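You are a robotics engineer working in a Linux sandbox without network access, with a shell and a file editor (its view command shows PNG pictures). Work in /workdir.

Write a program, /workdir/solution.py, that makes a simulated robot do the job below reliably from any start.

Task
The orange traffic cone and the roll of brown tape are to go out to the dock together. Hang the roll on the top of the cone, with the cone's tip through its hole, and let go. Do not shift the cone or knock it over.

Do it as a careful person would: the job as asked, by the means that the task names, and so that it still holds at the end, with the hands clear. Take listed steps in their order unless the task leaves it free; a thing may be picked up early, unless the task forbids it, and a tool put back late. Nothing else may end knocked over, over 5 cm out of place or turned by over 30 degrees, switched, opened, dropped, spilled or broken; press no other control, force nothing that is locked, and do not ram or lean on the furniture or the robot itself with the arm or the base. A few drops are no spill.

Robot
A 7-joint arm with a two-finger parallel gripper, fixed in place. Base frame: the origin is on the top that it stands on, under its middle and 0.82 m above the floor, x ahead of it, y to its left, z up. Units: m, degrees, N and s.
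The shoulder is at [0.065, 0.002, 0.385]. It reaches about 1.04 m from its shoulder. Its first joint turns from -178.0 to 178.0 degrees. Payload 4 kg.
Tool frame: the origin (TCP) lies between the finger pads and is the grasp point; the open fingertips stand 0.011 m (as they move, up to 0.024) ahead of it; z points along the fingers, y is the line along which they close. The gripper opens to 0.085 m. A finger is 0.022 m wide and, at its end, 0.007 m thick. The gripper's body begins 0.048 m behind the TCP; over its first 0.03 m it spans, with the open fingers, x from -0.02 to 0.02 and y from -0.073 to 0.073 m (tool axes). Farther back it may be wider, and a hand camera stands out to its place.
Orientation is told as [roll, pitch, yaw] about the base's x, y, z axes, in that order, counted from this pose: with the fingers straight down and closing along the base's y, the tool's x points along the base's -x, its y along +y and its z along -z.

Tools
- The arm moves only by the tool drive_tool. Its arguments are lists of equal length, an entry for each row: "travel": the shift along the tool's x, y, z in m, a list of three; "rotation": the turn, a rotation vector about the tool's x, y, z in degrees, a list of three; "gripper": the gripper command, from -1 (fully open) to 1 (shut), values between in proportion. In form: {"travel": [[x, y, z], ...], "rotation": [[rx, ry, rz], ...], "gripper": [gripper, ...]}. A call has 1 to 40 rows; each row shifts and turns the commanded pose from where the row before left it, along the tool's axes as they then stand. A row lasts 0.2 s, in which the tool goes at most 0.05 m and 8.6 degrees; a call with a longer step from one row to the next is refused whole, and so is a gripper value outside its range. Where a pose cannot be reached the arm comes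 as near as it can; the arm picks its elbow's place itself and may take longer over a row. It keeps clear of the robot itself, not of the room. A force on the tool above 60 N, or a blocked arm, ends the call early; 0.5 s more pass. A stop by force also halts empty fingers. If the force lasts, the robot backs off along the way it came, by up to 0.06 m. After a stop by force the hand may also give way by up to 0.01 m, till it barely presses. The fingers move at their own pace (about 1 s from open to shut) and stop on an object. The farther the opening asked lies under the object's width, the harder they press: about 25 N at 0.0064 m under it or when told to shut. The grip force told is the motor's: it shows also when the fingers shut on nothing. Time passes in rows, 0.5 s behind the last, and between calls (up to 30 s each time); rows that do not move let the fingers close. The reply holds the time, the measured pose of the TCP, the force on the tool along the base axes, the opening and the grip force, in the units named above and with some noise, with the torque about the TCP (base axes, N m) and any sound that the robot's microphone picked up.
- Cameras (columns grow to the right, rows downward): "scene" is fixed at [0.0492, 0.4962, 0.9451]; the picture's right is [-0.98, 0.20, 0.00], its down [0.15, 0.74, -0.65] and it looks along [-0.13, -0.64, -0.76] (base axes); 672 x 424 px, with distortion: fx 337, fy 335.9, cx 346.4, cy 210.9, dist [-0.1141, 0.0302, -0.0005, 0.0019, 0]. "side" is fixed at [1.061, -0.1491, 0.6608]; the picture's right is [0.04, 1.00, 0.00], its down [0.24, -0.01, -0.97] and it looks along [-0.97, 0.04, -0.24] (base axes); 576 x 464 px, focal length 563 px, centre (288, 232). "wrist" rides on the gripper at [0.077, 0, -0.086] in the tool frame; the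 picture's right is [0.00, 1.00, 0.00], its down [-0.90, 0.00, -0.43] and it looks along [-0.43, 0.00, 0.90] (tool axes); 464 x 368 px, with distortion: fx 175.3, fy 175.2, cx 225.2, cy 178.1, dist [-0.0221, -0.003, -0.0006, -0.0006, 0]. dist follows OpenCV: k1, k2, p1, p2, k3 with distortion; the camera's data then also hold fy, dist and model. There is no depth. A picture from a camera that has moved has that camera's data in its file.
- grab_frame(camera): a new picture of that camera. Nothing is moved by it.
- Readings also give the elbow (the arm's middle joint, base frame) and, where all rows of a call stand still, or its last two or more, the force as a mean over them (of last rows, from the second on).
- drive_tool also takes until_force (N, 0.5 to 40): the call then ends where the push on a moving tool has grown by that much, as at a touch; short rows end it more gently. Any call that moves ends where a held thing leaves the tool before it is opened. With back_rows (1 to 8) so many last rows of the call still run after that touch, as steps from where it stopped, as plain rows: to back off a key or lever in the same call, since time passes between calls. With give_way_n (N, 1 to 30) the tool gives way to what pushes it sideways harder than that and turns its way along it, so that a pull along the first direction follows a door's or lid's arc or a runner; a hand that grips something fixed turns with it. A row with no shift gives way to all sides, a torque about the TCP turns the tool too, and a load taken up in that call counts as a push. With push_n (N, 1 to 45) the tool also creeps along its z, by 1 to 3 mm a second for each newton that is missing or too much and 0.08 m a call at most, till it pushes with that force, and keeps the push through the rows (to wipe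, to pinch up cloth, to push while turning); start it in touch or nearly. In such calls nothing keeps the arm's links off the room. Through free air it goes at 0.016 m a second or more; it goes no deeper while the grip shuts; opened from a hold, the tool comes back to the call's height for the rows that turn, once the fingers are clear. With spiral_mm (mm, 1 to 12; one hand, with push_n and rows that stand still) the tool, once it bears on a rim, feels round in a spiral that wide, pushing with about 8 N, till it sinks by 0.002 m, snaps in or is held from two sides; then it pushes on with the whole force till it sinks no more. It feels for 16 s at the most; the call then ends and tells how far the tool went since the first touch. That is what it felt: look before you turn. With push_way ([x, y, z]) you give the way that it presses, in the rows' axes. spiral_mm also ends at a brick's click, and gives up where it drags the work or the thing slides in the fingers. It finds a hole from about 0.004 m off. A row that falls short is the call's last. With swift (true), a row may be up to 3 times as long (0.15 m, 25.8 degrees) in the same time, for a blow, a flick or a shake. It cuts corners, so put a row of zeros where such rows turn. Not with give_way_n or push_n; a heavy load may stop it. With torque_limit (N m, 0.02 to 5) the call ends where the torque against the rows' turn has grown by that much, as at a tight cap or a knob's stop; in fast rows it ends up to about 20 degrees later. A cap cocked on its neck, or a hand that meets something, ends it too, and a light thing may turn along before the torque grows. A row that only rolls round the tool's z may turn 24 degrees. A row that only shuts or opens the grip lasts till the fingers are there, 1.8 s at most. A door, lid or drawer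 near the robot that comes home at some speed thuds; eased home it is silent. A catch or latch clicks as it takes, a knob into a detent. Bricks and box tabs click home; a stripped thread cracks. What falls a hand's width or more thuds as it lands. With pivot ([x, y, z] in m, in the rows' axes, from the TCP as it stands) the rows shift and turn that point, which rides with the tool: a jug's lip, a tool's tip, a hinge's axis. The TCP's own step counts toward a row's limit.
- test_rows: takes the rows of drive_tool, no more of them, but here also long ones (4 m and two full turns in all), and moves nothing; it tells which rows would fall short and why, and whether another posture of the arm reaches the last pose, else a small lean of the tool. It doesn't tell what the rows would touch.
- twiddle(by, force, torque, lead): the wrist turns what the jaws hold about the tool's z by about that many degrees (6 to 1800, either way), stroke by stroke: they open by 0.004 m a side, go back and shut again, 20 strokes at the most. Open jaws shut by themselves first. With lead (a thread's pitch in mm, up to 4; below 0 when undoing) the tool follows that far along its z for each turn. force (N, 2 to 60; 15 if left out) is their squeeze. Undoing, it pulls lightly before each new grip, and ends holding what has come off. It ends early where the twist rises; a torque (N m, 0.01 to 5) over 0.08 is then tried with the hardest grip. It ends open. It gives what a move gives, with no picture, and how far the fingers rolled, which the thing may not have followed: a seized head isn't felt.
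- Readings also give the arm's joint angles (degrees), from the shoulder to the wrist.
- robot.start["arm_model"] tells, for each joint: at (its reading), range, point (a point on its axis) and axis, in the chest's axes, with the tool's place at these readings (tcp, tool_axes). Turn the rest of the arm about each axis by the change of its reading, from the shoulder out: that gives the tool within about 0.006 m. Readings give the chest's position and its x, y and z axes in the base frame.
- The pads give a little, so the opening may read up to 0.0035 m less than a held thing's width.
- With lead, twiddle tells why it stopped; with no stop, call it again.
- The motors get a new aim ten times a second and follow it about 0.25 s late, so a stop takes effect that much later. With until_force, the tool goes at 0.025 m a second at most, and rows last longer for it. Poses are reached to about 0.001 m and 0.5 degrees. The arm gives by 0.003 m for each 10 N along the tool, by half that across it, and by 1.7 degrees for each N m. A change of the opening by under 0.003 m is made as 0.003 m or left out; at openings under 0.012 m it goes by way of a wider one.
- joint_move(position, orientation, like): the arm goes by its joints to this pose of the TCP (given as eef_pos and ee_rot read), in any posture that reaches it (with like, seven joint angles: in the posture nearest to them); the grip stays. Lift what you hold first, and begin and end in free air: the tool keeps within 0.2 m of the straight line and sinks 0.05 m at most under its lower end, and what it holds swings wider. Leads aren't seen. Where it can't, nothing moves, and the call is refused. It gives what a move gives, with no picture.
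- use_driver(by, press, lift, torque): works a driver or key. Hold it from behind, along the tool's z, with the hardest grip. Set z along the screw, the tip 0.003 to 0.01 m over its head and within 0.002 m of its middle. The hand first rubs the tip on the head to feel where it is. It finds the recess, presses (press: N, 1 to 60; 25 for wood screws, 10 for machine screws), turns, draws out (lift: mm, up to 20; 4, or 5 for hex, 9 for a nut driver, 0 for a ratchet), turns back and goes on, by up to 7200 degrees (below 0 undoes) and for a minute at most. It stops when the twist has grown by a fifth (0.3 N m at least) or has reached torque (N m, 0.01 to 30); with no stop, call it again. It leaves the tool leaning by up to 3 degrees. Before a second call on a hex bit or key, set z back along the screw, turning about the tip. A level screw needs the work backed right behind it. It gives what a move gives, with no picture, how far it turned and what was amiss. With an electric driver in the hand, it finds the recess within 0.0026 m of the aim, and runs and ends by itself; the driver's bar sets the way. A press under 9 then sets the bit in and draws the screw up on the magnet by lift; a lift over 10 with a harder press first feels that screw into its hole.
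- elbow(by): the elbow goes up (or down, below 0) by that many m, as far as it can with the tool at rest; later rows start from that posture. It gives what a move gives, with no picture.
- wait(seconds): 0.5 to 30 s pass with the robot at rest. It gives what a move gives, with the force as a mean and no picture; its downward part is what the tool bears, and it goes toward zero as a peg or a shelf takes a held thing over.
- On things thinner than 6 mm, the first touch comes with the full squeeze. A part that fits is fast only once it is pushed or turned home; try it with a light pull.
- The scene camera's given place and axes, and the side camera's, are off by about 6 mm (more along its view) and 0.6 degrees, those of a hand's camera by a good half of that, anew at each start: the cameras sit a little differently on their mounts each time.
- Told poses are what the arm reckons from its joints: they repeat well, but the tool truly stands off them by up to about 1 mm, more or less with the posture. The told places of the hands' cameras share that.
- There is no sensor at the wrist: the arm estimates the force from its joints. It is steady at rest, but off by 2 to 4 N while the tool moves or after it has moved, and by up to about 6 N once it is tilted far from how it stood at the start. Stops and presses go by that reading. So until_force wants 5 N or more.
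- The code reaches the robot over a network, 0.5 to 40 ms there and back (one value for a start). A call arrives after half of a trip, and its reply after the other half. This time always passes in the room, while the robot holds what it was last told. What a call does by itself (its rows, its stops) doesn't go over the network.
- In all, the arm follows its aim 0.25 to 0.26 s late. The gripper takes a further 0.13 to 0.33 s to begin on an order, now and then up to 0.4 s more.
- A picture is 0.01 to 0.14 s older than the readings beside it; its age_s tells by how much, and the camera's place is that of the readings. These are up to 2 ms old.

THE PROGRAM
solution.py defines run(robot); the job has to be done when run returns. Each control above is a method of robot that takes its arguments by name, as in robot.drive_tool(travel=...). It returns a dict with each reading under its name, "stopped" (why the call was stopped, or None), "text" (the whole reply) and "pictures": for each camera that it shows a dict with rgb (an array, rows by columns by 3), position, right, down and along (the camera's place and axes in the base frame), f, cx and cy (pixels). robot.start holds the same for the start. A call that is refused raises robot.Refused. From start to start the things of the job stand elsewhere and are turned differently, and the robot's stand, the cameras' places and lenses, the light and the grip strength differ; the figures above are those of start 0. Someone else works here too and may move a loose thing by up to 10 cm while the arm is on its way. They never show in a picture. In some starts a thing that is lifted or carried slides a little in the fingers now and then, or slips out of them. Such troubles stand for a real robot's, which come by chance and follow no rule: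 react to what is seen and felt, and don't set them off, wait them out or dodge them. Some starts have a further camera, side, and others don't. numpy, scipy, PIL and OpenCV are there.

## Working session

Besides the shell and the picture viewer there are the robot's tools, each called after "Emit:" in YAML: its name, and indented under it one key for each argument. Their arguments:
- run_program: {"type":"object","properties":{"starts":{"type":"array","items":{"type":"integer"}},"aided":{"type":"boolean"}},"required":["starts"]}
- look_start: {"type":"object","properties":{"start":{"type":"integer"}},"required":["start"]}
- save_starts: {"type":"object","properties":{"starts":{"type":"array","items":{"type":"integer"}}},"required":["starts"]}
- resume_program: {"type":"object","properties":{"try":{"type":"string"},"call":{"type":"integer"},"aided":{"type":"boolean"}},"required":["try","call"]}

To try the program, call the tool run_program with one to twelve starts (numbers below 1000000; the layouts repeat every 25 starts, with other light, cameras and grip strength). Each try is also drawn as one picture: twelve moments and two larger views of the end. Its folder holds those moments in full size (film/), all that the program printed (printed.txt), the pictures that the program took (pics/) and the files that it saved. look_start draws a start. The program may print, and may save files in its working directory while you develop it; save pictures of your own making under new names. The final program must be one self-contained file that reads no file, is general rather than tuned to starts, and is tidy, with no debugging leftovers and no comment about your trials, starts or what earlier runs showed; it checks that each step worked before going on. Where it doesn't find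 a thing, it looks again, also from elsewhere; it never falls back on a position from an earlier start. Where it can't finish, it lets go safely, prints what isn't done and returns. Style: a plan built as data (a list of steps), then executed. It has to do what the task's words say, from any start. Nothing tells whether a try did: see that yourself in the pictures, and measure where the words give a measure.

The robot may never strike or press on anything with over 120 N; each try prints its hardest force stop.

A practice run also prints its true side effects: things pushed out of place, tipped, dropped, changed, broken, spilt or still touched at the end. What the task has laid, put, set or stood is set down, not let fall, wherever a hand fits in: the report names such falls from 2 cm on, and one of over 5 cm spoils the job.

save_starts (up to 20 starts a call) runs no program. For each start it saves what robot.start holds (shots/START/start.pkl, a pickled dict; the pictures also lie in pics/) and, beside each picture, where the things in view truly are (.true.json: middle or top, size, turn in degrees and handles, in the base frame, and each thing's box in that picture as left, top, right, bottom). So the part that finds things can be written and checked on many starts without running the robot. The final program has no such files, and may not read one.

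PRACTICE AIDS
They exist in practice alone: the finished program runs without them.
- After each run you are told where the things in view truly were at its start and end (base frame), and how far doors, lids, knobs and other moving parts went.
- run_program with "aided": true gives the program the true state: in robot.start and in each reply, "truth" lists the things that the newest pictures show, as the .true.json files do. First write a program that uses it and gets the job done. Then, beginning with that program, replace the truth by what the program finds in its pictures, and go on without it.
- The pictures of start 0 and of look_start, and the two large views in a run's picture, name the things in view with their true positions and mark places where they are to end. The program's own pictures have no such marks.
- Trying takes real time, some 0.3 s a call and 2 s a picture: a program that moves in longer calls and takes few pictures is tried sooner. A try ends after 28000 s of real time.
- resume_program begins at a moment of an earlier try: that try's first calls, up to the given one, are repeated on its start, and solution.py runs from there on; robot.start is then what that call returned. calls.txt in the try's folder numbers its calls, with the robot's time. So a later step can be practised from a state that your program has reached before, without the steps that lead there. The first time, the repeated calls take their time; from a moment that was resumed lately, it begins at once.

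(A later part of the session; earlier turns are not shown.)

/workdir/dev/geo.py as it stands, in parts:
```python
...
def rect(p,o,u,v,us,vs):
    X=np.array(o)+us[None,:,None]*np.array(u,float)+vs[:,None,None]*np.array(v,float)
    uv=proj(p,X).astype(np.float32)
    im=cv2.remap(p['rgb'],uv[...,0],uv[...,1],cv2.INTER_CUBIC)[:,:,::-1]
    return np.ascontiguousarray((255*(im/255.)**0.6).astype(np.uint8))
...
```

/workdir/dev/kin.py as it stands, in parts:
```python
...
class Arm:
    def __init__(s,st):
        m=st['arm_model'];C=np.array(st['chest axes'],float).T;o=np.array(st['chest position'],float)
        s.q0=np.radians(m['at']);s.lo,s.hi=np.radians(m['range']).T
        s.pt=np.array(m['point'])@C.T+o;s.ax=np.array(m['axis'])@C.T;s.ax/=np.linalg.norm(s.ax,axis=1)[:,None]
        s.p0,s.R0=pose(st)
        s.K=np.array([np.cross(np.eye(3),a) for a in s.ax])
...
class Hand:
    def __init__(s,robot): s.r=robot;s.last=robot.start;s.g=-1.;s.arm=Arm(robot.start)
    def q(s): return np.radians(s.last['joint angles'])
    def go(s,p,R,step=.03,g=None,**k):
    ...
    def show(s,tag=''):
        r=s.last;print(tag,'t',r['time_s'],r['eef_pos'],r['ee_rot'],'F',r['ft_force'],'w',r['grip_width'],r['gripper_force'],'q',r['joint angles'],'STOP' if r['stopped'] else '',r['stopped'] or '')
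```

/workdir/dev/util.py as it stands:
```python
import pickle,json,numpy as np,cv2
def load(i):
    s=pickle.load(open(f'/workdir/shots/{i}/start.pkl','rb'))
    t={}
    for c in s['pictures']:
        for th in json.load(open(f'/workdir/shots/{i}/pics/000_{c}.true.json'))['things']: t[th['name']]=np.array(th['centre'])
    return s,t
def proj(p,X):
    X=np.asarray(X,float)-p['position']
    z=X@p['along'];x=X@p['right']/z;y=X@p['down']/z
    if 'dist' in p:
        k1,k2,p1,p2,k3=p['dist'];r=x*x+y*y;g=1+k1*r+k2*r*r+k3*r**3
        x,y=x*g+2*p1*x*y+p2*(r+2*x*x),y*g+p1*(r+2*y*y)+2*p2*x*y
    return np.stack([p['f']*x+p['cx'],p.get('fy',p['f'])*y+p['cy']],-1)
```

```bash
cd /workdir; cat > dev/p1_head.py <<'E'
"""Hang the roll of tape on the traffic cone.

The roll is wider than the jaws, so it is pinched by its wall, with the hand
slanted along the wall. On the cone it leans a little toward the hand, which
leaves room for the inner finger until the roll is nearly seated.
"""
import cv2
import numpy as np
from scipy.optimize import least_squares
from scipy.spatial.transform import Rotation

UP = np.array([0.0, 0.0, 1.0])
FINGERS_DOWN = np.diag([-1.0, 1.0, -1.0])

# The two things of the job (m).
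ROLL_OUTER, ROLL_INNER, ROLL_HEIGHT = 0.0555, 0.038, 0.048
ROLL_WALL = ROLL_OUTER - ROLL_INNER
CONE_HEIGHT, CONE_TIP_RADIUS, CONE_TAPER = 0.46, 0.0297, 0.1065
CONE_FOOT_RADIUS, CONE_FOOT_HEIGHT = 0.17, 0.035
SEAT_HEIGHT = CONE_HEIGHT - (ROLL_INNER - CONE_TIP_RADIUS) / CONE_TAPER + ROLL_HEIGHT / 2

# The robot's own stand and hand (m).
PLATE_LOW, PLATE_HIGH = np.array([-0.09, -0.125, 0.07]), np.array([0.12, 0.22, 0.10])
MAST, MAST_RADIUS = np.array([-0.055, 0.17]), 0.035
MAST_HEAD, MAST_HEAD_RADIUS = np.array([-0.04, 0.17, 0.97]), 0.10
FULL_OPENING, FINGER_REACH, FINGER_HALF_WIDTH = 0.085, 0.0235, 0.011
HAND_BALLS = np.array([  # x, y, z in the tool frame, radius
    [0, 0, -0.26, 0.050], [0, 0, -0.21, 0.045], [0, 0, -0.16, 0.045], [0, 0, -0.11, 0.045],
    [0.08, 0, -0.095, 0.028], [-0.045, 0, -0.095, 0.025],
    [0.06, 0.025, -0.155, 0.028], [0.06, -0.025, -0.155, 0.028],
    [0, 0.04, -0.07, 0.027], [0, -0.04, -0.07, 0.027],
    [0, 0.032, -0.03, 0.022], [0, -0.032, -0.03, 0.022],
    [0, 0.022, 0.008, 0.015], [0, -0.022, 0.008, 0.015]])

# How the job is done.
SLANTS = (30.0, 20.0, 42.0)   # degrees from the vertical along the wall, the best first
BITE = 0.016                  # how far the fingers reach down the wall
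LEAN = 6.0                    # degrees, the cone's half angle
APPROACH_OPENING = 0.048
HOVER = 0.10


class Setback(Exception):
    """A step did not work out; the plan goes on at the step named by `resume`."""

    def __init__(self, reason, resume=None):
        super().__init__(reason)
        self.resume = resume


# ---------------------------------------------------------------- geometry

def unit(v):
    return v / np.linalg.norm(v, axis=-1, keepdims=True)


def turn(axis, degrees):
    return Rotation.from_rotvec(np.asarray(axis, float) * degrees, degrees=True).as_matrix()


def heading(degrees):
    return np.array([np.cos(np.radians(degrees)), np.sin(np.radians(degrees)), 0.0])


def angle_between(a, b):
    return np.degrees(np.arccos(np.clip(np.sum(a * b, axis=-1), -1, 1)))


def cone_radius(z):
    return CONE_TIP_RADIUS + CONE_TAPER * (CONE_HEIGHT - z)


def tool_pose(reading):
    rotation = Rotation.from_euler("xyz", reading["ee_rot"], degrees=True).as_matrix()
    return np.array(reading["eef_pos"], float), rotation @ FINGERS_DOWN


def wall_grasp(centre, axis, outward, side, slant):
    """Tool pose that pinches the roll's wall where `outward` points, from the end `axis`."""
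    y = side * outward
    along = np.cross(axis, y)
    s, c = np.sin(np.radians(slant)), np.cos(np.radians(slant))
    rotation = np.column_stack([c * along + s * axis, y, s * along - c * axis])
    height = ROLL_HEIGHT / 2 - BITE + FINGER_REACH * c + FINGER_HALF_WIDTH * s
    shift = BITE * s / c / 2 - FINGER_REACH * s
    radius = ROLL_INNER + ROLL_WALL / 2 - 0.001
    return centre + radius * outward + height * axis + shift * along, rotation

E
cat > dev/p2_arm.py <<'E'

# ---------------------------------------------------------------- the arm and its room

class Arm:
    """Kinematics for many postures (rows of joint angles in radians) at once."""

    def __init__(self, start):
        model = start["arm_model"]
        chest = np.array(start["chest axes"], float).T
        self.home = np.radians(model["at"])
        self.low, self.high = np.radians(model["range"]).T
        self.points = np.array(model["point"]) @ chest.T + start["chest position"]
        self.axes = unit(np.array(model["axis"]) @ chest.T)
        self.skews = [np.cross(np.eye(3), axis) for axis in self.axes]
        self.tcp, self.rotation = tool_pose(start)

    def forward(self, q):
        """TCP, tool axes, joint points and joint axes."""
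        q = np.atleast_2d(q)
        rotation, shift = np.tile(np.eye(3), (len(q), 1, 1)), np.zeros((len(q), 3))
        points, axes = [], []
        for point, axis, skew, change in zip(self.points, self.axes, self.skews, (q - self.home).T):
            points.append(rotation @ point + shift)
            axes.append(rotation @ axis)
            change = change[:, None, None]
            rotation = rotation @ (np.eye(3) + np.sin(change) * skew + (1 - np.cos(change)) * (skew @ skew))
            shift = points[-1] - rotation @ point
        return rotation @ self.tcp + shift, rotation @ self.rotation, np.stack(points, 1), np.stack(axes, 1)

    def inverse(self, position, rotation, seeds, rounds=30):
        """Postures near the seeds for the given poses, and which of them reach."""
        q = np.atleast_2d(seeds).copy()
        for _ in range(rounds):
            tcp, tool, points, axes = self.forward(q)
            twist = Rotation.from_matrix(rotation @ tool.transpose(0, 2, 1)).as_rotvec()
            error = np.hstack([position - tcp, 0.3 * twist])
            jacobian = np.concatenate([np.cross(axes, tcp[:, None] - points), 0.3 * axes], 2)
            gram = jacobian.transpose(0, 2, 1) @ jacobian + 1e-4 * np.eye(6)
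            step = (jacobian @ np.linalg.solve(gram, error[..., None]))[..., 0]
            step *= np.minimum(1, 0.4 / (np.abs(step).max(1, keepdims=True) + 1e-12))
            q = np.clip(q + step, self.low + 0.03, self.high - 0.03)
        return q, np.linalg.norm(error, axis=1) < 5e-4

    def seeds(self, positions, rng):
        """Random elbow-up postures that face the given places."""
        q = np.radians(rng.uniform([-60, -10, -80, 25, -70, 30, -170], [60, 70, 80, 130, 70, 110, 170],
                                   (len(positions), 7)))
        offsets = positions - self.points[0]
        q[:, 0] += np.arctan2(offsets[:, 1], offsets[:, 0])
        return np.clip(q, self.low + 0.1, self.high - 0.1)

    def slack(self, q):
        """Degrees left to the nearest joint limit, or to a straight elbow."""
        to_limit = np.degrees(np.minimum(q - self.low, self.high - q).min(-1))
        return np.minimum(to_limit, np.degrees(q[..., 3]) / 2 - 6)

    def balls(self, q):
        """Centres and radii of balls that cover the upper arm, the forearm and the hand."""
        tcp, tool, points, _ = self.forward(q)
        share = np.linspace(0, 1, 8)[None, 1:, None]
        upper = points[:, [1]] + share * (points[:, [3]] - points[:, [1]])
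        fore = points[:, [3]] + share * (points[:, [5]] - points[:, [3]])
        hand = tcp[:, None] + HAND_BALLS[:, :3] @ tool.transpose(0, 2, 1)
        radii = np.r_[np.full(7, 0.062), np.full(7, 0.056), HAND_BALLS[:, 3]]
        return np.concatenate([upper, fore, hand], 1), radii, tcp, tool


class Room:
    """What the arm has to keep clear of."""

    def __init__(self, arm):
        self.arm = arm
        self.cone = None
        self.roll = None
        self.load = None

    def gap_to_stand(self, p):
        plate = np.linalg.norm(np.maximum(np.maximum(PLATE_LOW - p, p - PLATE_HIGH), 0), axis=-1)
        mast = np.linalg.norm(p[..., :2] - MAST, axis=-1) - MAST_RADIUS
        mast = np.hypot(mast, np.maximum(p[..., 2] - MAST_HEAD[2], 0))
        head = np.linalg.norm(p - MAST_HEAD, axis=-1) - MAST_HEAD_RADIUS
        return np.minimum(plate, np.minimum(mast, head))

    def gap_to_column(self, p):
        shoulder = self.arm.points[1]
        across = np.linalg.norm(p[..., :2] - self.arm.points[0, :2], axis=-1)
        return np.hypot(across, np.maximum(p[..., 2] - shoulder[2], 0)) - 0.065

    def gap_to_cone(self, p):
        if self.cone is None:
            return p[..., 2] - CONE_HEIGHT
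        across, z = np.linalg.norm(p[..., :2] - self.cone, axis=-1), p[..., 2]
        body = np.hypot(np.maximum(across - cone_radius(np.minimum(z, CONE_HEIGHT)), 0),
                        np.maximum(z - CONE_HEIGHT, 0))
        foot = np.hypot(np.maximum(across - CONE_FOOT_RADIUS, 0), np.maximum(z - CONE_FOOT_HEIGHT, 0))
        return np.minimum(body, foot)

    def gap_to_clutter(self, p):
        """Height over a funnel round the roll and the lane to it, outside which goods may stand."""
        base = self.arm.points[0, :2]
        off_lane = np.linalg.norm(p[..., :2] - base, axis=-1)
        off_roll = np.ones(p.shape[:-1])
        if self.roll is not None:
            lane = self.roll[:2] - base
            share = np.clip((p[..., :2] - base) @ lane / (lane @ lane), 0, 1)
            off_lane = np.linalg.norm(p[..., :2] - base - share[..., None] * lane, axis=-1)
            off_roll = np.linalg.norm(p[..., :2] - self.roll[:2], axis=-1)
        height = np.interp(off_lane, [0.15, 0.40], [0.10, 0.40])
        return p[..., 2] - np.minimum(height, np.interp(off_roll, [0.11, 0.30], [-0.05, 0.40]))

    def clearance(self, q, at_cone=False, at_bench=False):
        """Least gap (m) in each posture; the fingers and the load may be let near their work."""
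        centres, radii, tcp, tool = self.arm.balls(q)
        if self.load is not None and not (at_cone or at_bench):
            centres = np.concatenate([centres, (tcp + tool @ self.load[0])[:, None]], 1)
            radii = np.r_[radii, ROLL_OUTER + 0.005]
        cone = self.gap_to_cone(centres) - radii
        bench = np.minimum(self.gap_to_clutter(centres), centres[..., 2]) - radii
        if at_cone:
            cone = cone[:, :-6]
        if at_bench:
            bench = bench[:, :-4]
        stand = self.gap_to_stand(centres) - radii
        column = self.gap_to_column(centres[:, 12:]) - radii[12:]
        return np.min([cone.min(1), bench.min(1), stand.min(1) + 0.01, column.min(1)], axis=0)


class Planner:
    """Chooses postures and joint paths that keep the arm clear."""

    def __init__(self, arm, room):
        self.arm, self.room = arm, room
        self.rng = np.random.default_rng(0)

    def choose(self, ways, now, costs=0.0, tries=16, **allowed):
        """The best of several straight tool moves, each a list of places and one orientation.

        Returns its index and the posture to begin it in, or None.
        """
        index = np.repeat(np.arange(len(ways)), tries)
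        places = np.array([way[0] for way in ways])[index]
        rotations = np.array([way[1] for way in ways])[index]
        first, fine = self.arm.inverse(places[:, 0], rotations, self.arm.seeds(places[:, 0], self.rng))
        index, places, rotations, first = index[fine], places[fine], rotations[fine], first[fine]
        if not len(index):
            return None
        q, gap, slack = first, self.room.clearance(first, **allowed), self.arm.slack(first)
        for k in range(1, places.shape[1]):
            q, fine = self.arm.inverse(places[:, k], rotations, q, rounds=6)
            gap = np.minimum(gap, np.where(fine, self.room.clearance(q, **allowed), -1))
            slack = np.minimum(slack, self.arm.slack(q))
        cost = (np.broadcast_to(costs, len(ways))[index] + 100 * np.maximum(0.06 - gap, 0)
                + 0.2 * np.maximum(15 - slack, 0) + 0.15 * np.linalg.norm(first - now, axis=1))
        cost[(gap < 0.005) | (slack < 2.5)] = np.inf
        best = np.argmin(cost)
        self.last = (gap[best], slack[best], cost[best])
        return (index[best], first[best]) if np.isfinite(cost[best]) else None

    def leg_costs(self, a, b, least_gap, most_tilt):
        """Cost of straight joint moves from postures a to postures b; infinite where not clear."""
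        a, b = np.broadcast_arrays(np.atleast_2d(a), np.atleast_2d(b))
        share = np.linspace(0, 1, 25)[None, :, None]
        q = (a[:, None] + share * (b - a)[:, None]).reshape(-1, 7)
        gap = self.room.clearance(q).reshape(len(a), -1)
        tcp, tool, _, _ = self.arm.forward(q)
        steps = np.linalg.norm(np.diff(tcp.reshape(len(a), -1, 3), axis=1), axis=-1)
        cost = (steps * (1 + 150 * np.maximum(0.08 - gap[:, 1:], 0))).sum(1) + 0.15 * np.linalg.norm(b - a, axis=1)
        blocked = gap.min(1) < least_gap
        if self.room.load is not None:
            tilt = angle_between(tool @ self.room.load[1], UP).reshape(len(a), -1).max(1)
            blocked |= tilt > most_tilt
            cost += 0.01 * tilt
        return np.where(blocked, np.inf, cost)

    def path(self, start, goal):
        """Postures that lead from start to goal, by up to two postures in between, or None."""
        ends = np.array([start, goal])
        least_gap = min(0.03, self.room.clearance(ends).min() - 0.004)
        most_tilt = 35.0
        if self.room.load is not None:
            most_tilt += angle_between(self.arm.forward(ends)[1] @ self.room.load[1], UP).max()
        best, route = self.leg_costs(start, goal, least_gap, most_tilt)[0], [goal]
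        for spread in (0.2, 0.35, 0.6):
            via = start + self.rng.uniform(0, 1, (1500, 1)) * (goal - start) + self.rng.normal(0, spread, (1500, 7))
            via = np.clip(via, self.arm.low + 0.06, self.arm.high - 0.06)
            via = via[(self.room.clearance(via) > 0.04) & (via[:, 3] > 0.3)][:300]
            if not len(via):
                continue
            out = self.leg_costs(start, via, least_gap, most_tilt) + 0.1
            back = self.leg_costs(via, goal, least_gap, most_tilt)
            k = np.argmin(out + back)
            if out[k] + back[k] < best:
                best, route = out[k] + back[k], [via[k], goal]
            i, j = (g.ravel() for g in np.meshgrid(np.argsort(out)[:25], np.argsort(back)[:25]))
            total = out[i] + self.leg_costs(via[i], via[j], least_gap, most_tilt) + back[j] + 0.1
            k = np.argmin(total)
            if total[k] < best:
                best, route = total[k], [via[i[k]], via[j[k]], goal]
            if np.isfinite(best) and spread > 0.3:
                break
        return route if np.isfinite(best) else None


class Hand:
    """Moves the tool and remembers the newest readings."""

    def __init__(self, robot, arm, planner):
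        self.robot, self.arm, self.planner = robot, arm, planner
        self.reading = robot.start
        self.command = -1.0

    @property
    def pose(self):
        return tool_pose(self.reading)

    @property
    def joints(self):
        return np.radians(self.reading["joint angles"])

    @property
    def opening(self):
        return self.reading["grip_width"]

    def set_opening(self, opening):
        self.command = float(np.clip(1 - 2 * opening / FULL_OPENING, -1, 1))
        still = [[0.0, 0.0, 0.0]] * 3
        self.reading = self.robot.drive_tool(travel=still, rotation=still, gripper=[self.command] * 3)

    def glide(self, position, rotation=None, step=0.02, **options):
        """A straight move of the TCP; returns why it was stopped, or None."""
        here, tool = self.pose
        twist = Rotation.from_matrix(tool.T @ (tool if rotation is None else rotation)).as_rotvec(degrees=True)
        shift = position - here
        rows = int(np.clip(np.ceil(max(np.linalg.norm(shift) / step, np.linalg.norm(twist) / 4)), 1, 40))
        travel = [((tool @ turn(twist, k / rows)).T @ shift / rows).tolist() for k in range(rows)]
        self.reading = self.robot.drive_tool(travel=travel, rotation=[(twist / rows).tolist()] * rows,
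                                             gripper=[self.command] * rows, **options)
        return self.reading["stopped"]

    def legs(self, goal):
        """Splits a clear joint path to the goal into short moves."""
        route = self.planner.path(self.joints, goal)
        if route is None:
            raise Setback("no clear way for the arm")
        q = self.joints
        for target in route:
            tcp = self.arm.forward(np.linspace(q, target, 10))[0]
            length = np.linalg.norm(np.diff(tcp, axis=0), axis=1).sum()
            count = int(np.ceil(max(length / 0.25, np.degrees(np.abs(target - q)).max() / 60, 1)))
            yield from np.linspace(q, target, count + 1)[1:]
            q = target

    def swing(self, q):
        tcp, tool, _, _ = self.arm.forward(q)
        angles = Rotation.from_matrix(tool[0] @ FINGERS_DOWN).as_euler("xyz", degrees=True)
        self.reading = self.robot.joint_move(position=tcp[0].tolist(), orientation=angles.tolist(),
                                             like=np.degrees(q).tolist())

E
cat > dev/t_plan.py <<'E'
import time,sys
exec(open('p1_head.py').read()+open('p2_arm.py').read())
from util import load
for i in range(25):
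    s,t=load(i);t0=time.time()
    arm=Arm(s);room=Room(arm);pl=Planner(arm,room)
    room.cone=t['traffic cone'][:2];room.roll=c=t['tape roll']
    opts=[(a,sd,sl) for sl in SLANTS for sd in(1,-1) for a in range(0,360,15)]
    ways=[]
    for a,sd,sl in opts:
        p,R=wall_grasp(c,UP,heading(a),sd,sl);ways.append(([p+UP*h for h in np.linspace(HOVER,0,4)],R))
    r=pl.choose(ways,arm.home,costs=np.array([abs(o[2]-30)*.1 for o in opts]),at_bench=True)
    if r is None: print(i,'none');continue
    k,q=r;l1=pl.last;rt=pl.path(arm.home,q)
    p,R=wall_grasp(c,UP,heading(opts[k][0]),*opts[k][1:]);room.load=(R.T@(c-p),R.T@UP)
    ways=[]
    for a in range(0,360,10):
        o=heading(a);ax=turn(np.cross(UP,o),LEAN)@UP;o2=turn(np.cross(UP,o),LEAN)@o
        p,R=wall_grasp(np.r_[room.cone,SEAT_HEIGHT],ax,o2,*opts[k][1:]);ways.append(([p+UP*h for h in np.linspace(.125,0,4)],R))
    r=pl.choose(ways,q,at_cone=True,tries=40)
    if r is None: print(i,'no place');continue
    rt2=pl.path(q,r[1])
    print(i,opts[k],np.round(l1,3),np.degrees(q).round(),rt and len(rt),'|',r[0]*10,np.round(pl.last,3),np.degrees(r[1]).round(),rt2 and len(rt2),round(time.time()-t0,1))
E
cd dev; python3 t_plan.py
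```

```text
0 (135, 1, 30.0) [ 0.048 31.076  1.584] [ 58.  46. -34. 113.   5.  49. 132.] 2 | 110 [ 0.044 27.343  2.222] [  7.  38. 120.  85. -15.  90. -53.] 3 3.0
1 (165, -1, 30.0) [ 0.091 31.896  0.431] [ 44.  66.  58.  76. -88.  73. 104.] 2 | 180 [ 0.044 15.532  1.851] [ 27. -12.  51.  93. -21. 101. 111.] 2 3.0
2 (105, -1, 30.0) [ 0.091 41.006  0.419] [ 54.  62.  66. 104. -98.  48.  71.] 2 | 180 [ 0.044 18.916  1.908] [ 31. -19.  44.  96. -17.  98. 101.] 2 3.1
3 (165, -1, 30.0) [ 0.063 37.984  0.327] [ 33.  63.  59.  90. -86.  79. 126.] 1 | 180 [ 0.044 15.312  1.82 ] [ 26.  -9.  52.  91. -23. 102. 113.] 2 3.2
4 (225, -1, 30.0) [ 0.091 40.418  0.205] [ -66.   53.   38.   93.   -7.   61. -124.] 1 | 70 [ 0.044 19.31   1.949] [ 23.   3. -45.  84.  33.  98. -83.] 3 3.1
5 (105, -1, 30.0) [ 0.066 40.399  0.508] [ 49.  67.  68.  93. -95.  52.  65.] 2 | 180 [ 0.044 18.086  1.92 ] [ 30. -23.  42.  98. -15.  99.  99.] 2 3.0
6 (195, 1, 30.0) [ 0.061 39.014  0.544] [-58.  54. -35.  90.  81.  44. -97.] 2 | 170 [ 0.044 23.827  1.801] [ -49.   -1.  -49.   87.   30.   93. -100.] 2 2.7
7 (330, 1, 30.0) [ 0.061 24.098  0.493] [ -3.  61.  16.  61. -51.  59.  98.] 2 | 350 [ 0.044 15.104  1.736] [ -2.  16.  10.  67. -33. 102.  85.] 2 2.8
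8 (195, 1, 30.0) [ 0.072 18.975  0.295] [ 39.  69.  40.  50.  -8.  70. -93.] 1 | 200 [ 0.044 18.16   1.83 ] [  54.   -4.   13.   90.   31.   99. -109.] 2 3.0
9 (180, -1, 30.0) [ 0.072 26.141  0.306] [147. -65. 129.  76.  18.  54.  83.] 1 | 200 [ 0.044 16.589  1.861] [ 81. -35.  59.  91.  -0. 100.  87.] 2 2.8
10 (195, -1, 30.0) [ 0.061 22.825  0.293] [ -6.  64. -21.  58. -12.  66. 106.] 2 | 190 [ 0.044 17.252  1.823] [  1. -14.  11.  98. -28. 100. 107.] 2 2.8
11 (150, -1, 30.0) [ 0.049 36.98   1.579] [ 85.  51.  15.  86. -11.  15.  -8.] 3 | 160 [ 0.044 15.959  1.837] [ 76. -30.   3. 106.   9.  74.  -2.] 3 2.6
12 (285, 1, 30.0) [ 0.065 18.522  0.471] [ -8.  68. -26.  49.  25.  37.   2.] 1 | 270 [ 0.044 36.555  1.784] [-12.   1. -21.  85.  -0.  63. -10.] 2 2.8
13 (180, -1, 30.0) [ 0.091 31.871  0.381] [ 42. -67. 111. 107.  49.  85. 135.] 2 | 190 [1.1000e-02 3.2522e+01 5.2820e+00] [ 84.   4.  66.  84. -33.  84.  84.] 2 2.6
14 (240, 1, 30.0) [ 0.071 27.281  0.402] [ 43.  63.  41.  67. -17.  39. -46.] 2 | 270 [ 0.044 17.808  1.865] [ 32. -29.  20. 104.  11.  73. -13.] 2 2.6
15 (120, -1, 30.0) [ 0.066 17.061  0.634] [ -7.  70. -34.  47.  25.  41.  16.] 2 | 110 [ 0.044 37.306  1.797] [ -8.  -1. -35.  87.   9.  65.  -8.] 2 2.7
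16 (225, -1, 30.0) [ 0.07  23.178  0.193] [  4.  62.   3.  59. -24.  82. 141.] 1 | 200 [ 0.044 15.295  1.81 ] [ -1. -16.   1.  99. -30. 102. 109.] 2 3.2
17 (225, 1, 30.0) [ 0.074 20.991  0.435] [ 37.  77.  70.  54. -50.  57. -37.] 2 | 290 [ 0.044 26.164  1.914] [ 38. -21.  42.  97.  -4.  73.  24.] 2 2.8
18 (135, -1, 30.0) [ 0.081 33.678  0.461] [ 44.  63.  54.  80. -87.  54.  81.] 2 | 180 [ 0.044 19.333  1.828] [ 37.  -2.  56.  88. -28.  98. 107.] 2 2.9
19 (210, -1, 30.0) [ 0.07  21.773  0.245] [-12.  63.  -4.  56. -19.  81. 136.] 2 | 190 [ 0.044 15.553  1.808] [ -2. -13.  11.  97. -28. 101. 110.] 2 3.2
20 (195, -1, 30.0) [ 0.065 21.574  0.293] [-14.  68. -39.  56.   7.  68.  97.] 2 | 180 [ 0.044 16.853  1.874] [-10. -19.   7. 101. -29. 100. 103.] 2 3.1
21 (180, -1, 30.0) [ 0.06  31.115  0.378] [-20.  67. -54.  75.  24.  49.  68.] 1 | 200 [ 0.044 17.222  1.813] [ -71.   41. -110.   79.   11.  100.   76.] 2 2.9
22 (345, 1, 30.0) [ 0.074 30.466  0.339] [-27.  60. -33.  73.  -2.  48.  86.] 2 | 350 [ 0.044 15.327  1.787] [-62.   9. -47.  80. -23. 102.  89.] 2 2.8
23 (105, -1, 30.0) [ 0.091 30.767  0.434] [ 51.  74.  72.  74. -88.  54.  41.] 2 | 170 [ 0.044 24.122  1.936] [ 32. -24.  39.  99. -15.  92.  86.] 2 2.5
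24 (270, 1, 30.0) [ 0.086 37.748  0.54 ] [-25.  79. -80.  88. 107.  68. -68.] 2 | 300 [ 0.044 18.961  1.889] [ -78.   49. -155.  103.   38.   95.  -40.] 2 2.5
```

```bash
cd /workdir/dev; cat > x1.py <<'E'

def run(robot):
    arm=Arm(robot.start);room=Room(arm);pl=Planner(arm,room);h=Hand(robot,arm,pl)
    def truth(tag,cams=('wrist',)):
        T={}
        for c in cams:
            r=robot.grab_frame(camera=c)
            T.update({t['name']:t for t in r['truth']})
        r=h.reading
        print(tag,r['time_s'],r['eef_pos'],r['ee_rot'],'F',r['ft_force'],'w',r['grip_width'],r['gripper_force'],r['stopped'],[(k[:4],v['centre'],v['tilt']) for k,v in T.items() if k in('tape roll','traffic cone')])
        return T
    T={t['name']:t for t in robot.start['truth']}
    room.cone=np.array(T['traffic cone']['centre'][:2]);room.roll=c=np.array(T['tape roll']['centre'])
    opts=[(a,sd,30.) for sd in(1,-1) for a in range(0,360,15)]
    ways=[]
    for a,sd,sl in opts:
        p,R=wall_grasp(c,UP,heading(a),sd,sl);ways.append(([p+UP*z for z in np.linspace(HOVER,0,4)],R))
    k,q=pl.choose(ways,arm.home,at_bench=True);print(opts[k],np.degrees(q).round())
    for leg in h.legs(q): h.swing(leg);print(np.degrees(leg).round(),h.reading['joint angles'])
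    h.set_opening(APPROACH_OPENING)
    T=truth('hover');c=np.array(T['tape roll']['centre'])
    p,R=wall_grasp(c,UP,heading(opts[k][0]),*opts[k][1:])
    h.glide(p+UP*.04,R);truth('near')
    h.glide(p,R,until_force=10);truth('down');print(p)
    h.set_opening(0);T=truth('shut')
    h.glide(p+UP*HOVER,R);T=truth('lifted',('wrist','scene','side'));print(h.reading['joint angles'])
    p,R=h.pose;room.load=(R.T@(np.array(T['tape roll']['centre'])-p),R.T@UP);print(room.load)
    room.roll=np.r_[room.cone,0]*0+room.roll
    ways=[];goal=[]
    for a in range(0,360,10):
        o=heading(a);ax=turn(np.cross(UP,o),LEAN)@UP;o2=turn(np.cross(UP,o),LEAN)@o
        p,R=wall_grasp(np.r_[room.cone,SEAT_HEIGHT],ax,o2,*opts[k][1:]);ways.append(([p+UP*z for z in np.linspace(.125,0,4)],R))
    j,q=pl.choose(ways,h.joints,at_cone=True,tries=40)
    for leg in h.legs(q): h.swing(leg);print(np.degrees(leg).round(),h.reading['joint angles'])
    T=truth('over',('wrist','scene','side'))
    p,R=h.pose;inhand=R.T@(np.array(T['tape roll']['centre'])-p);print(inhand)
    R=ways[j][1];o=heading(j*10)
    def at(dz): return np.r_[room.cone,SEAT_HEIGHT+dz]+o*(.0025+dz*CONE_TAPER*(dz<.04))-R@inhand
    h.glide(at(.105),R);truth('aim')
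    for dz in (.06,.03,.02,.015,.01,.005,0):
        s=h.glide(at(dz),R,until_force=7);truth('dz %.3f'%dz,('wrist','side'))
        if s: break
    print(h.reading['text'])
    p,R=h.pose;side=opts[k][1]
    w=h.opening
    h.command=1-2*(w+.006)/FULL_OPENING
    h.glide(p+R[:,1]*side*.002,R,step=.0004);truth('open',('wrist','side'));print(h.reading['text'])
    ax=turn(np.cross(UP,o),LEAN)@UP
    h.glide(h.pose[0]+ax*.03,R,step=.005);truth('out',('wrist','side'))
    h.glide(h.pose[0]+UP*.08,R);truth('up',('wrist','side','scene'))
E
cat p1_head.py p2_arm.py x1.py > ../solution.py
```

```text
(no output)
```

Emit:
run_program:
  starts: [1]
  aided: true

```text
start 1: the program ran to its end; ended at 36 s after 40 calls; force stops 0; side effects: none; picture: runs/004_start1/film.png
truly, at the start (base frame, m): tape roll middle [0.705, 0.32, 0.024], turned 87.0 degrees; traffic cone middle [0.353, -0.006, 0.23], turned -176.0 degrees
truly, at the end (base frame, m): tape roll middle [0.351, -0.006, 0.429], turned 104.0 degrees; traffic cone middle [0.353, -0.006, 0.23], turned -176.0 degrees
] [19.4, -7.0, 54.3, 83.0, -35.6, 113.8, 94.8]
[ 31. -14.  53.  93. -19. 101. 109.] [31.2, -13.6, 53.0, 92.7, -19.5, 100.6, 109.3]
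over 24.9 [0.3042, -0.0126, 0.5596] [7.0, 29.7, -86.5] F [-1.5, 0.5, -2.3] w 0.0216 24.8 None [('tape', [0.353, -0.005, 0.531], 6), ('traf', [0.353, -0.006, 0.23], 0)]
[-0.01016863  0.04550068  0.03291576]
aim 25.9 [0.3008, -0.0136, 0.5399] [6.9, 29.7, -86.6] F [-1.7, -0.7, -2.6] w 0.0216 24.8 None [('tape', [0.349, -0.006, 0.51], 6), ('traf', [0.353, -0.006, 0.23], 0)]
dz 0.060 28.2 [0.3016, -0.0144, 0.4948] [6.9, 29.7, -86.6] F [-0.4, 0.3, -1.3] w 0.0216 24.9 None [('tape', [0.35, -0.006, 0.465], 6), ('traf', [0.353, -0.006, 0.23], 0)]
dz 0.030 30.3 [0.2995, -0.014, 0.469] [6.8, 30.1, -86.7] F [-0.9, 0.5, -2.9] w 0.0216 24.9 stopped in row 2: the force on the tool changed by as much as was asked; the commanded pose now lies on the row's line, as far along as the tool got [('tape', [0.349, -0.006, 0.44], 7), ('traf', [0.353, -0.006, 0.23], 0)]
time_s: 30.3
eef_pos: [0.2995, -0.014, 0.469]
ee_rot: [6.8, 30.1, -86.7]
ft_force: [-0.9, 0.5, -2.9]
moment: [-0.01, 0.01, -0.05]
grip_width: 0.0216
gripper_force: 24.9
joint angles: [30.9, -13.3, 57.2, 108.9, -18.6, 86.8, 118.7]
elbow: [-0.014, -0.0542, 0.796]
joints allow a turn about the tool's z of: [300.0, -170.0]
chest position: [-0.0002, 0.0001, 0.3848]
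chest axes: [[1.0, 0.0, 0.0], [0.0, 1.0, 0.0], [0.0, 0.0, 1.0]]
stopped in row 2: the force on the tool changed by as much as was asked; the commanded pose now lies on the row's line, as far along as the tool got
open 32.4 [0.2977, -0.0134, 0.4705] [7.2, 30.2, -86.5] F [-5.3, -0.1, 3.8] w 0.0277 0.1 None [('tape', [0.35, -0.006, 0.427], 5), ('traf', [0.353, -0.006, 0.23], 0)]
time_s: 32.4
eef_pos: [0.2977, -0.0134, 0.4705]
ee_rot: [7.2, 30.2, -86.5]
ft_force: [-5.3, -0.1, 3.8]
moment: [-0.07, -0.23, -0.15]
grip_width: 0.0277
gripper_force: 0.1
joint angles: [30.7, -14.0, 56.6, 109.0, -18.4, 86.8, 118.2]
elbow: [-0.0189, -0.0561, 0.7939]
joints allow a turn about the tool's z of: [300.0, -170.0]
chest position: [-0.0002, 0.0001, 0.3848]
chest axes: [[1.0, 0.0, 0.0001], [0.0, 1.0, 0.0], [-0.0001, 0.0, 1.0]]
out 34.4 [0.2951, -0.0135, 0.4993] [6.9, 30.1, -86.7] F [-2.4, 1.5, -1.1] w 0.0277 0.1 None [('tape', [0.351, -0.006, 0.429], 3), ('traf', [0.353, -0.006, 0.23], 0)]
up 35.9 [0.2948, -0.0125, 0.5785] [6.4, 29.9, -86.6] F [-2.1, -0.3, -1.1] w 0.0277 0.1 None [('tape', [0.351, -0.006, 0.429], 3), ('traf', [0.353, -0.006, 0.23], 0)]
```

```bash
cd /workdir; head -12 runs/004_start1/printed.txt | cut -c1-260; ls runs/004_start1/pics | grep png | tr '\n' ' '; cat > dev/sheet.py <<'E'
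import sys,cv2,numpy as np
out,cols,scale=sys.argv[1],int(sys.argv[2]),float(sys.argv[3])
ims=[]
for f in sys.argv[4:]:
    im=cv2.imread(f);h=int(368*scale);w=int(464*scale);s=min(h/im.shape[0],w/im.shape[1])
    im=cv2.resize(im,None,fx=s,fy=s,interpolation=cv2.INTER_CUBIC if s>1 else cv2.INTER_AREA);T=np.zeros((h,w,3),np.uint8);T[:im.shape[0],:im.shape[1]]=im[:h,:w]
    cv2.putText(T,'/'.join(f.split('/')[-3::2])[:-4],(4,14),0,.45,(0,255,255));ims.append(T)
while len(ims)%cols: ims.append(ims[0]*0)
cv2.imwrite(out,np.vstack([np.hstack(ims[i:i+cols]) for i in range(0,len(ims),cols)]))
E
python3 dev/sheet.py /tmp/a.png 4 1 $(ls runs/004_start1/pics/*wrist.png | tail -12)
```

```text
(165, -1, 30.0) [ 44.  66.  58.  76. -88.  73. 104.]
[ 77.  10.  72.  86. -33.  85. 134.] [77.7, 9.7, 72.0, 86.2, -32.3, 85.2, 133.8]
[ 61.  38.  65.  81. -60.  79. 119.] [60.1, 37.3, 63.3, 81.2, -59.4, 78.2, 118.8]
[ 44.  66.  58.  76. -88.  73. 104.] [42.5, 64.5, 53.5, 75.9, -85.0, 69.8, 104.2]
hover 10.4 [0.6592, 0.3251, 0.1576] [-0.1, 29.9, -104.8] F [-1.0, -0.3, -1.3] w 0.0484 0.1 None [('tape', [0.705, 0.32, 0.024], 0), ('traf', [0.353, -0.006, 0.23], 0)]
near 11.5 [0.659, 0.3254, 0.0978] [0.0, 30.0, -105.2] F [-2.0, -0.6, -0.1] w 0.0484 0.1 None [('tape', [0.705, 0.32, 0.024], 0), ('traf', [0.353, -0.006, 0.23], 0)]
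down 13.6 [0.6592, 0.3244, 0.0584] [0.0, 29.9, -105.2] F [-2.0, 0.8, -1.5] w 0.0484 0.0 None [('tape', [0.705, 0.32, 0.024], 0), ('traf', [0.353, -0.006, 0.23], 0)]
[0.6589632  0.32495276 0.0578516 ]
shut 15.6 [0.6592, 0.3242, 0.0583] [0.0, 29.9, -105.3] F [-1.6, 0.7, -1.4] w 0.0216 25.2 None [('tape', [0.704, 0.32, 0.024], 0), ('traf', [0.353, -0.006, 0.23], 0)]
lifted 17.1 [0.6578, 0.3249, 0.1582] [-0.2, 29.9, -104.9] F [-1.1, 0.4, -2.2] w 0.0216 25.2 None [('tape', [0.703, 0.321, 0.124], 0), ('traf', [0.353, -0.006, 0.23], 0)]
[42.6, 64.4, 53.6, 76.2, -85.0, 69.9, 104.3]
(array([-0.01024008,  0.0447999 ,  0.03340658]), array([ 0.49848774, -0.00302603, -0.86689147]))
000_scene.png 000_side.png 000_wrist.png 006_wrist.png 009_wrist.png 011_wrist.png 013_wrist.png 016_wrist.png 017_scene.png 018_side.png 024_wrist.png 025_scene.png 026_side.png 028_wrist.png 030_wrist.png 031_side.png 034_wrist.png 035_side.png 037_wrist.png 038_side.png 040_wrist.png 041_side.png 044_wrist.png 045_side.png 046_scene.png 
```

View /tmp/a.png

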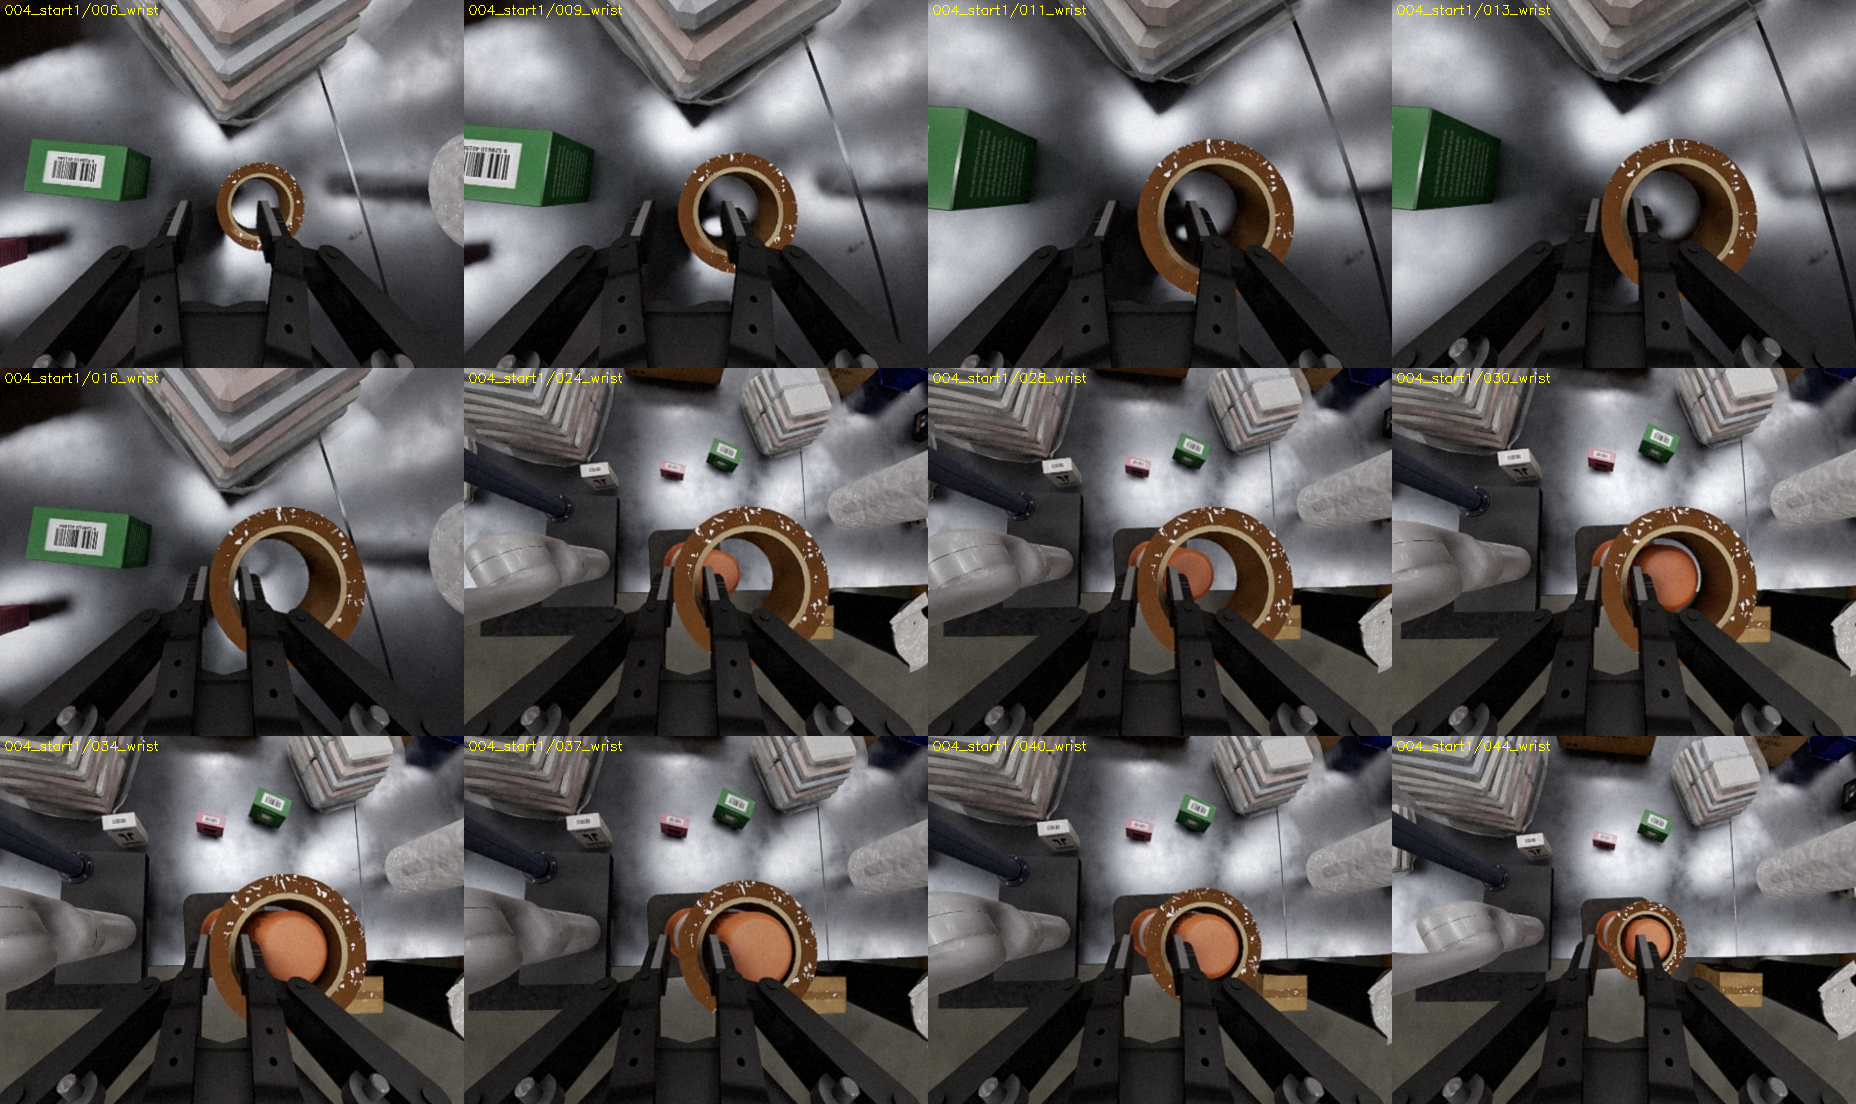

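```bash
cd /workdir/dev; cat >> util.py <<'E'
def pic(path):
    p=json.load(open(path.replace('.png','.json')))
    p={k:(np.array(v) if isinstance(v,list) else v) for k,v in p.items()}
    p['rgb']=cv2.imread(path)[:,:,::-1].copy();return p
E
python3 - <<'E'
from util import *
from geo import rect,grid
o=[]
us=np.arange(-.07,.07,.0003);vs=-us
for n,c in (('011',[.705,.32,.048]),('006',[.705,.32,.048]),('040',[.353,-.006,.453])):
    p=pic(f'../runs/004_start1/pics/{n}_wrist.png')
    im=rect(p,c,[1,0,0],[0,1,0],us,vs);o.append(im)
    if n=='011':
        # centre from outer edge, then radial profile
        f=im.astype(float);m=((f[...,2]-f[...,0])/(f.sum(-1)+20)>.08).astype(np.uint8)
        cs=max(cv2.findContours(m,cv2.RETR_EXTERNAL,cv2.CHAIN_APPROX_NONE)[0],key=len)[:,0].astype(float)
        from scipy.optimize import least_squares
        r=least_squares(lambda x:np.hypot(*(cs-x[:2]).T)-x[2],[233,233,185],loss='cauchy');print(r.x*.0003-[.07,.07,0])
        yy,xx=np.mgrid[:im.shape[0],:im.shape[1]];rad=np.hypot(xx-r.x[0],yy-r.x[1])*.3;sel=(yy<r.x[1]-60)
        for k in np.arange(33,58,.5): print(k,np.median(f[sel&(abs(rad-k)<.25)],0)[::-1],end='; ')
a=np.hstack(o);o=[]
vs=np.arange(.52,.38,-.0003)
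for n in('035','038','045'):
    p=pic(f'../runs/004_start1/pics/{n}_side.png');o.append(rect(p,[.353,-.006,0],p['right'],[0,0,1],us,vs)[:467])
cv2.imwrite('/tmp/a.png',np.vstack([a,np.hstack(o)]))
E
```

```text
[-0.00222091  0.00180478  0.05455996]
33.0 [95. 77. 48.]; 33.5 [95. 76. 48.]; 34.0 [97. 76. 50.]; 34.5 [97.5 76.  48. ]; 35.0 [99.5 77.  48. ]; 35.5 [97. 75. 46.]; 36.0 [91. 69. 38.]; 36.5 [99. 77. 48.]; 37.0 [130.  115.5  93. ]; 37.5 [170. 157. 137.]; 38.0 [192.  177.5 155. ]; 38.5 [199. 186. 162.]; 39.0 [199. 186. 159.]; 39.5 [198. 185. 159.]; 40.0 [199. 186. 160.]; 40.5 [199. 185. 159.]; 41.0 [192. 174. 149.]; 41.5 [171. 148. 121.]; 42.0 [145. 116.  83.]; 42.5 [134. 100.  64.]; 43.0 [134.  98.  63.]; 43.5 [137. 100.  64.]; 44.0 [137. 100.  64.]; 44.5 [138. 100.  64.]; 45.0 [138. 100.  64.]; 45.5 [138. 100.  66.]; 46.0 [138. 101.  66.]; 46.5 [138. 101.  66.]; 47.0 [138. 101.  64.]; 47.5 [138. 101.  66.]; 48.0 [137. 100.  66.]; 48.5 [138. 101.  66.]; 49.0 [138. 101.  66.]; 49.5 [138. 100.  66.]; 50.0 [138. 101.  66.]; 50.5 [138. 101.  67.]; 51.0 [139. 102.  67.]; 51.5 [138. 101.  67.]; 52.0 [140. 101.  67.]; 52.5 [140. 102.  69.]; 53.0 [141. 103.  70.]; 53.5 [139. 103.  73.]; 54.0 [134. 103.  77.]; 54.5 [134. 109.  92.]; 55.0 [143. 126. 119.]; 55.5 [154.  147.  145.5]; 56.0 [160. 157. 160.]; 56.5 [160.  159.  163.5]; 57.0 [159. 160. 166.]; 57.5 [160. 161. 167.]; 
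```

View /tmp/a.png

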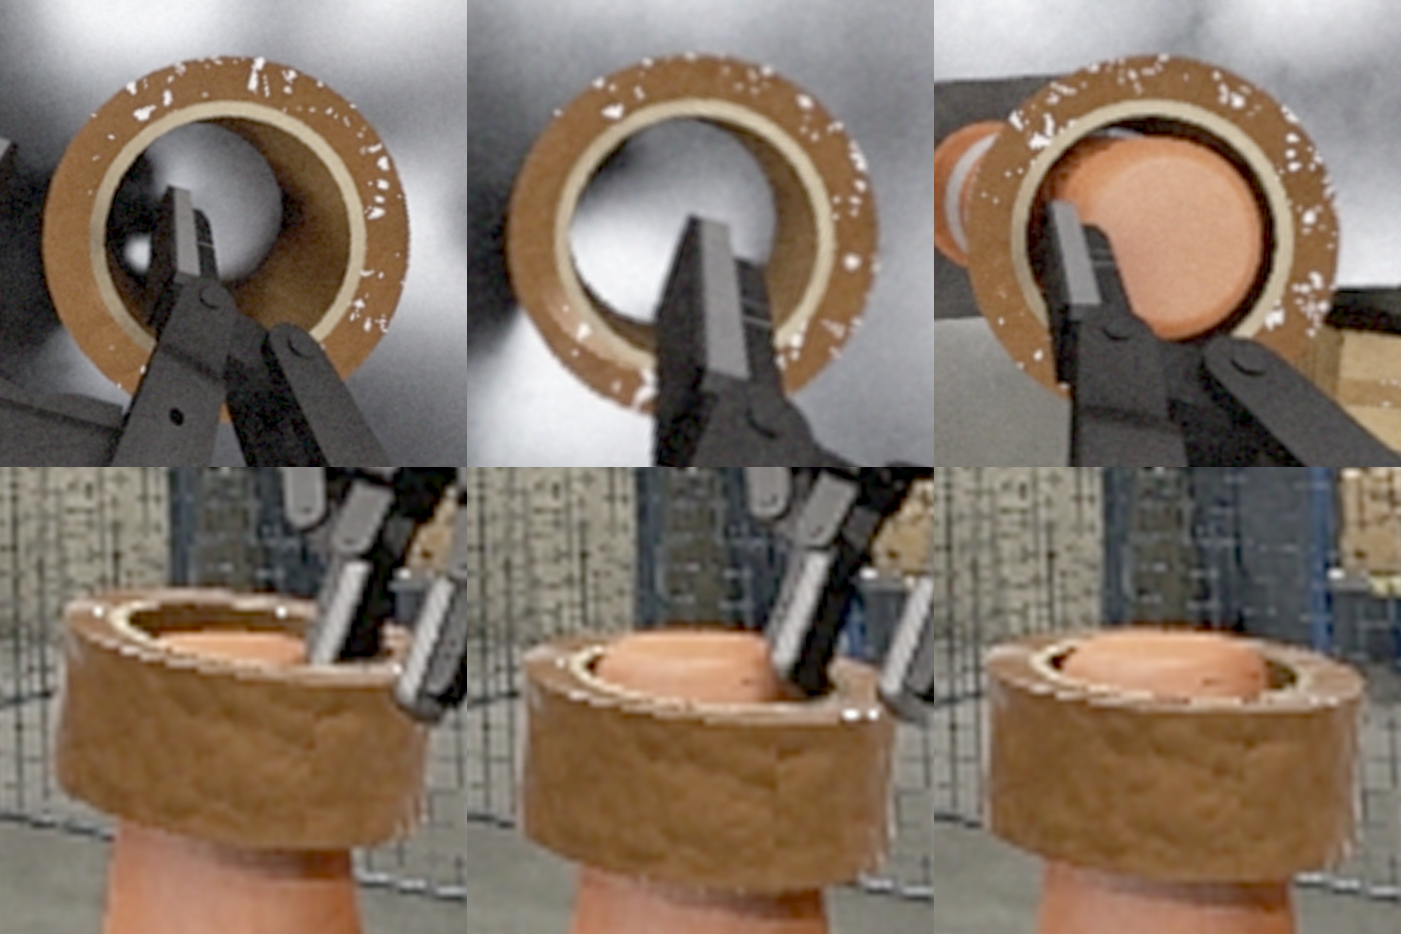

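```bash
cd /workdir/dev; sed -n 17,24p ../runs/004_start1/calls.txt; cat > x2.py <<'E'

def run(robot):
    class A: pass
    h=Hand(robot,None,None);h.command=1.0
    def truth(tag,cams=('wrist',)):
        T={}
        for c in cams:
            r=robot.grab_frame(camera=c)
            T.update({t['name']:t for t in r['truth']})
        r=h.reading
        print(tag,r['time_s'],r['eef_pos'],r['ee_rot'],'F',r['ft_force'],'w',r['grip_width'],r['gripper_force'],(r['stopped'] or '')[:20],[(k[:4],v['centre'],v['tilt']) for k,v in T.items() if k in('tape roll','traffic cone')])
        return T
    T=truth('start');cone=np.array([.353,-.006,0])
    p,R=h.pose;inhand=R.T@(np.array(T['tape roll']['centre'])-p)
    o=heading(180);R=turn(np.cross(UP,o),-LEAN)@R
    def at(z,e): return cone+UP*z+o*e-R@inhand
    h.glide(at(.50,.002),R);truth('aim')
    h.glide(at(.468,.002),R,until_force=7);truth('in')
    h.set_opening(.03);truth('open')
    h.glide(h.pose[0]+UP*.03,R,step=.005);truth('out')
    h.set_opening(0)
    for a in (180,):
        p,_=h.pose
        h.glide(p-UP*.07,R,until_force=12,step=.005);truth('press')
        h.glide(h.pose[0]+UP*.03,R,step=.005);truth('out',('wrist','side'))
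E
cat p1_head.py p2_arm.py x2.py > ../solution.py
```

```text
17 21.7 s joint_move
18 23.4 s joint_move
19 24.9 s joint_move
20 24.9 s grab_frame
21 24.9 s grab_frame
22 24.9 s grab_frame
23 25.9 s drive_tool
24 25.9 s grab_frame
```

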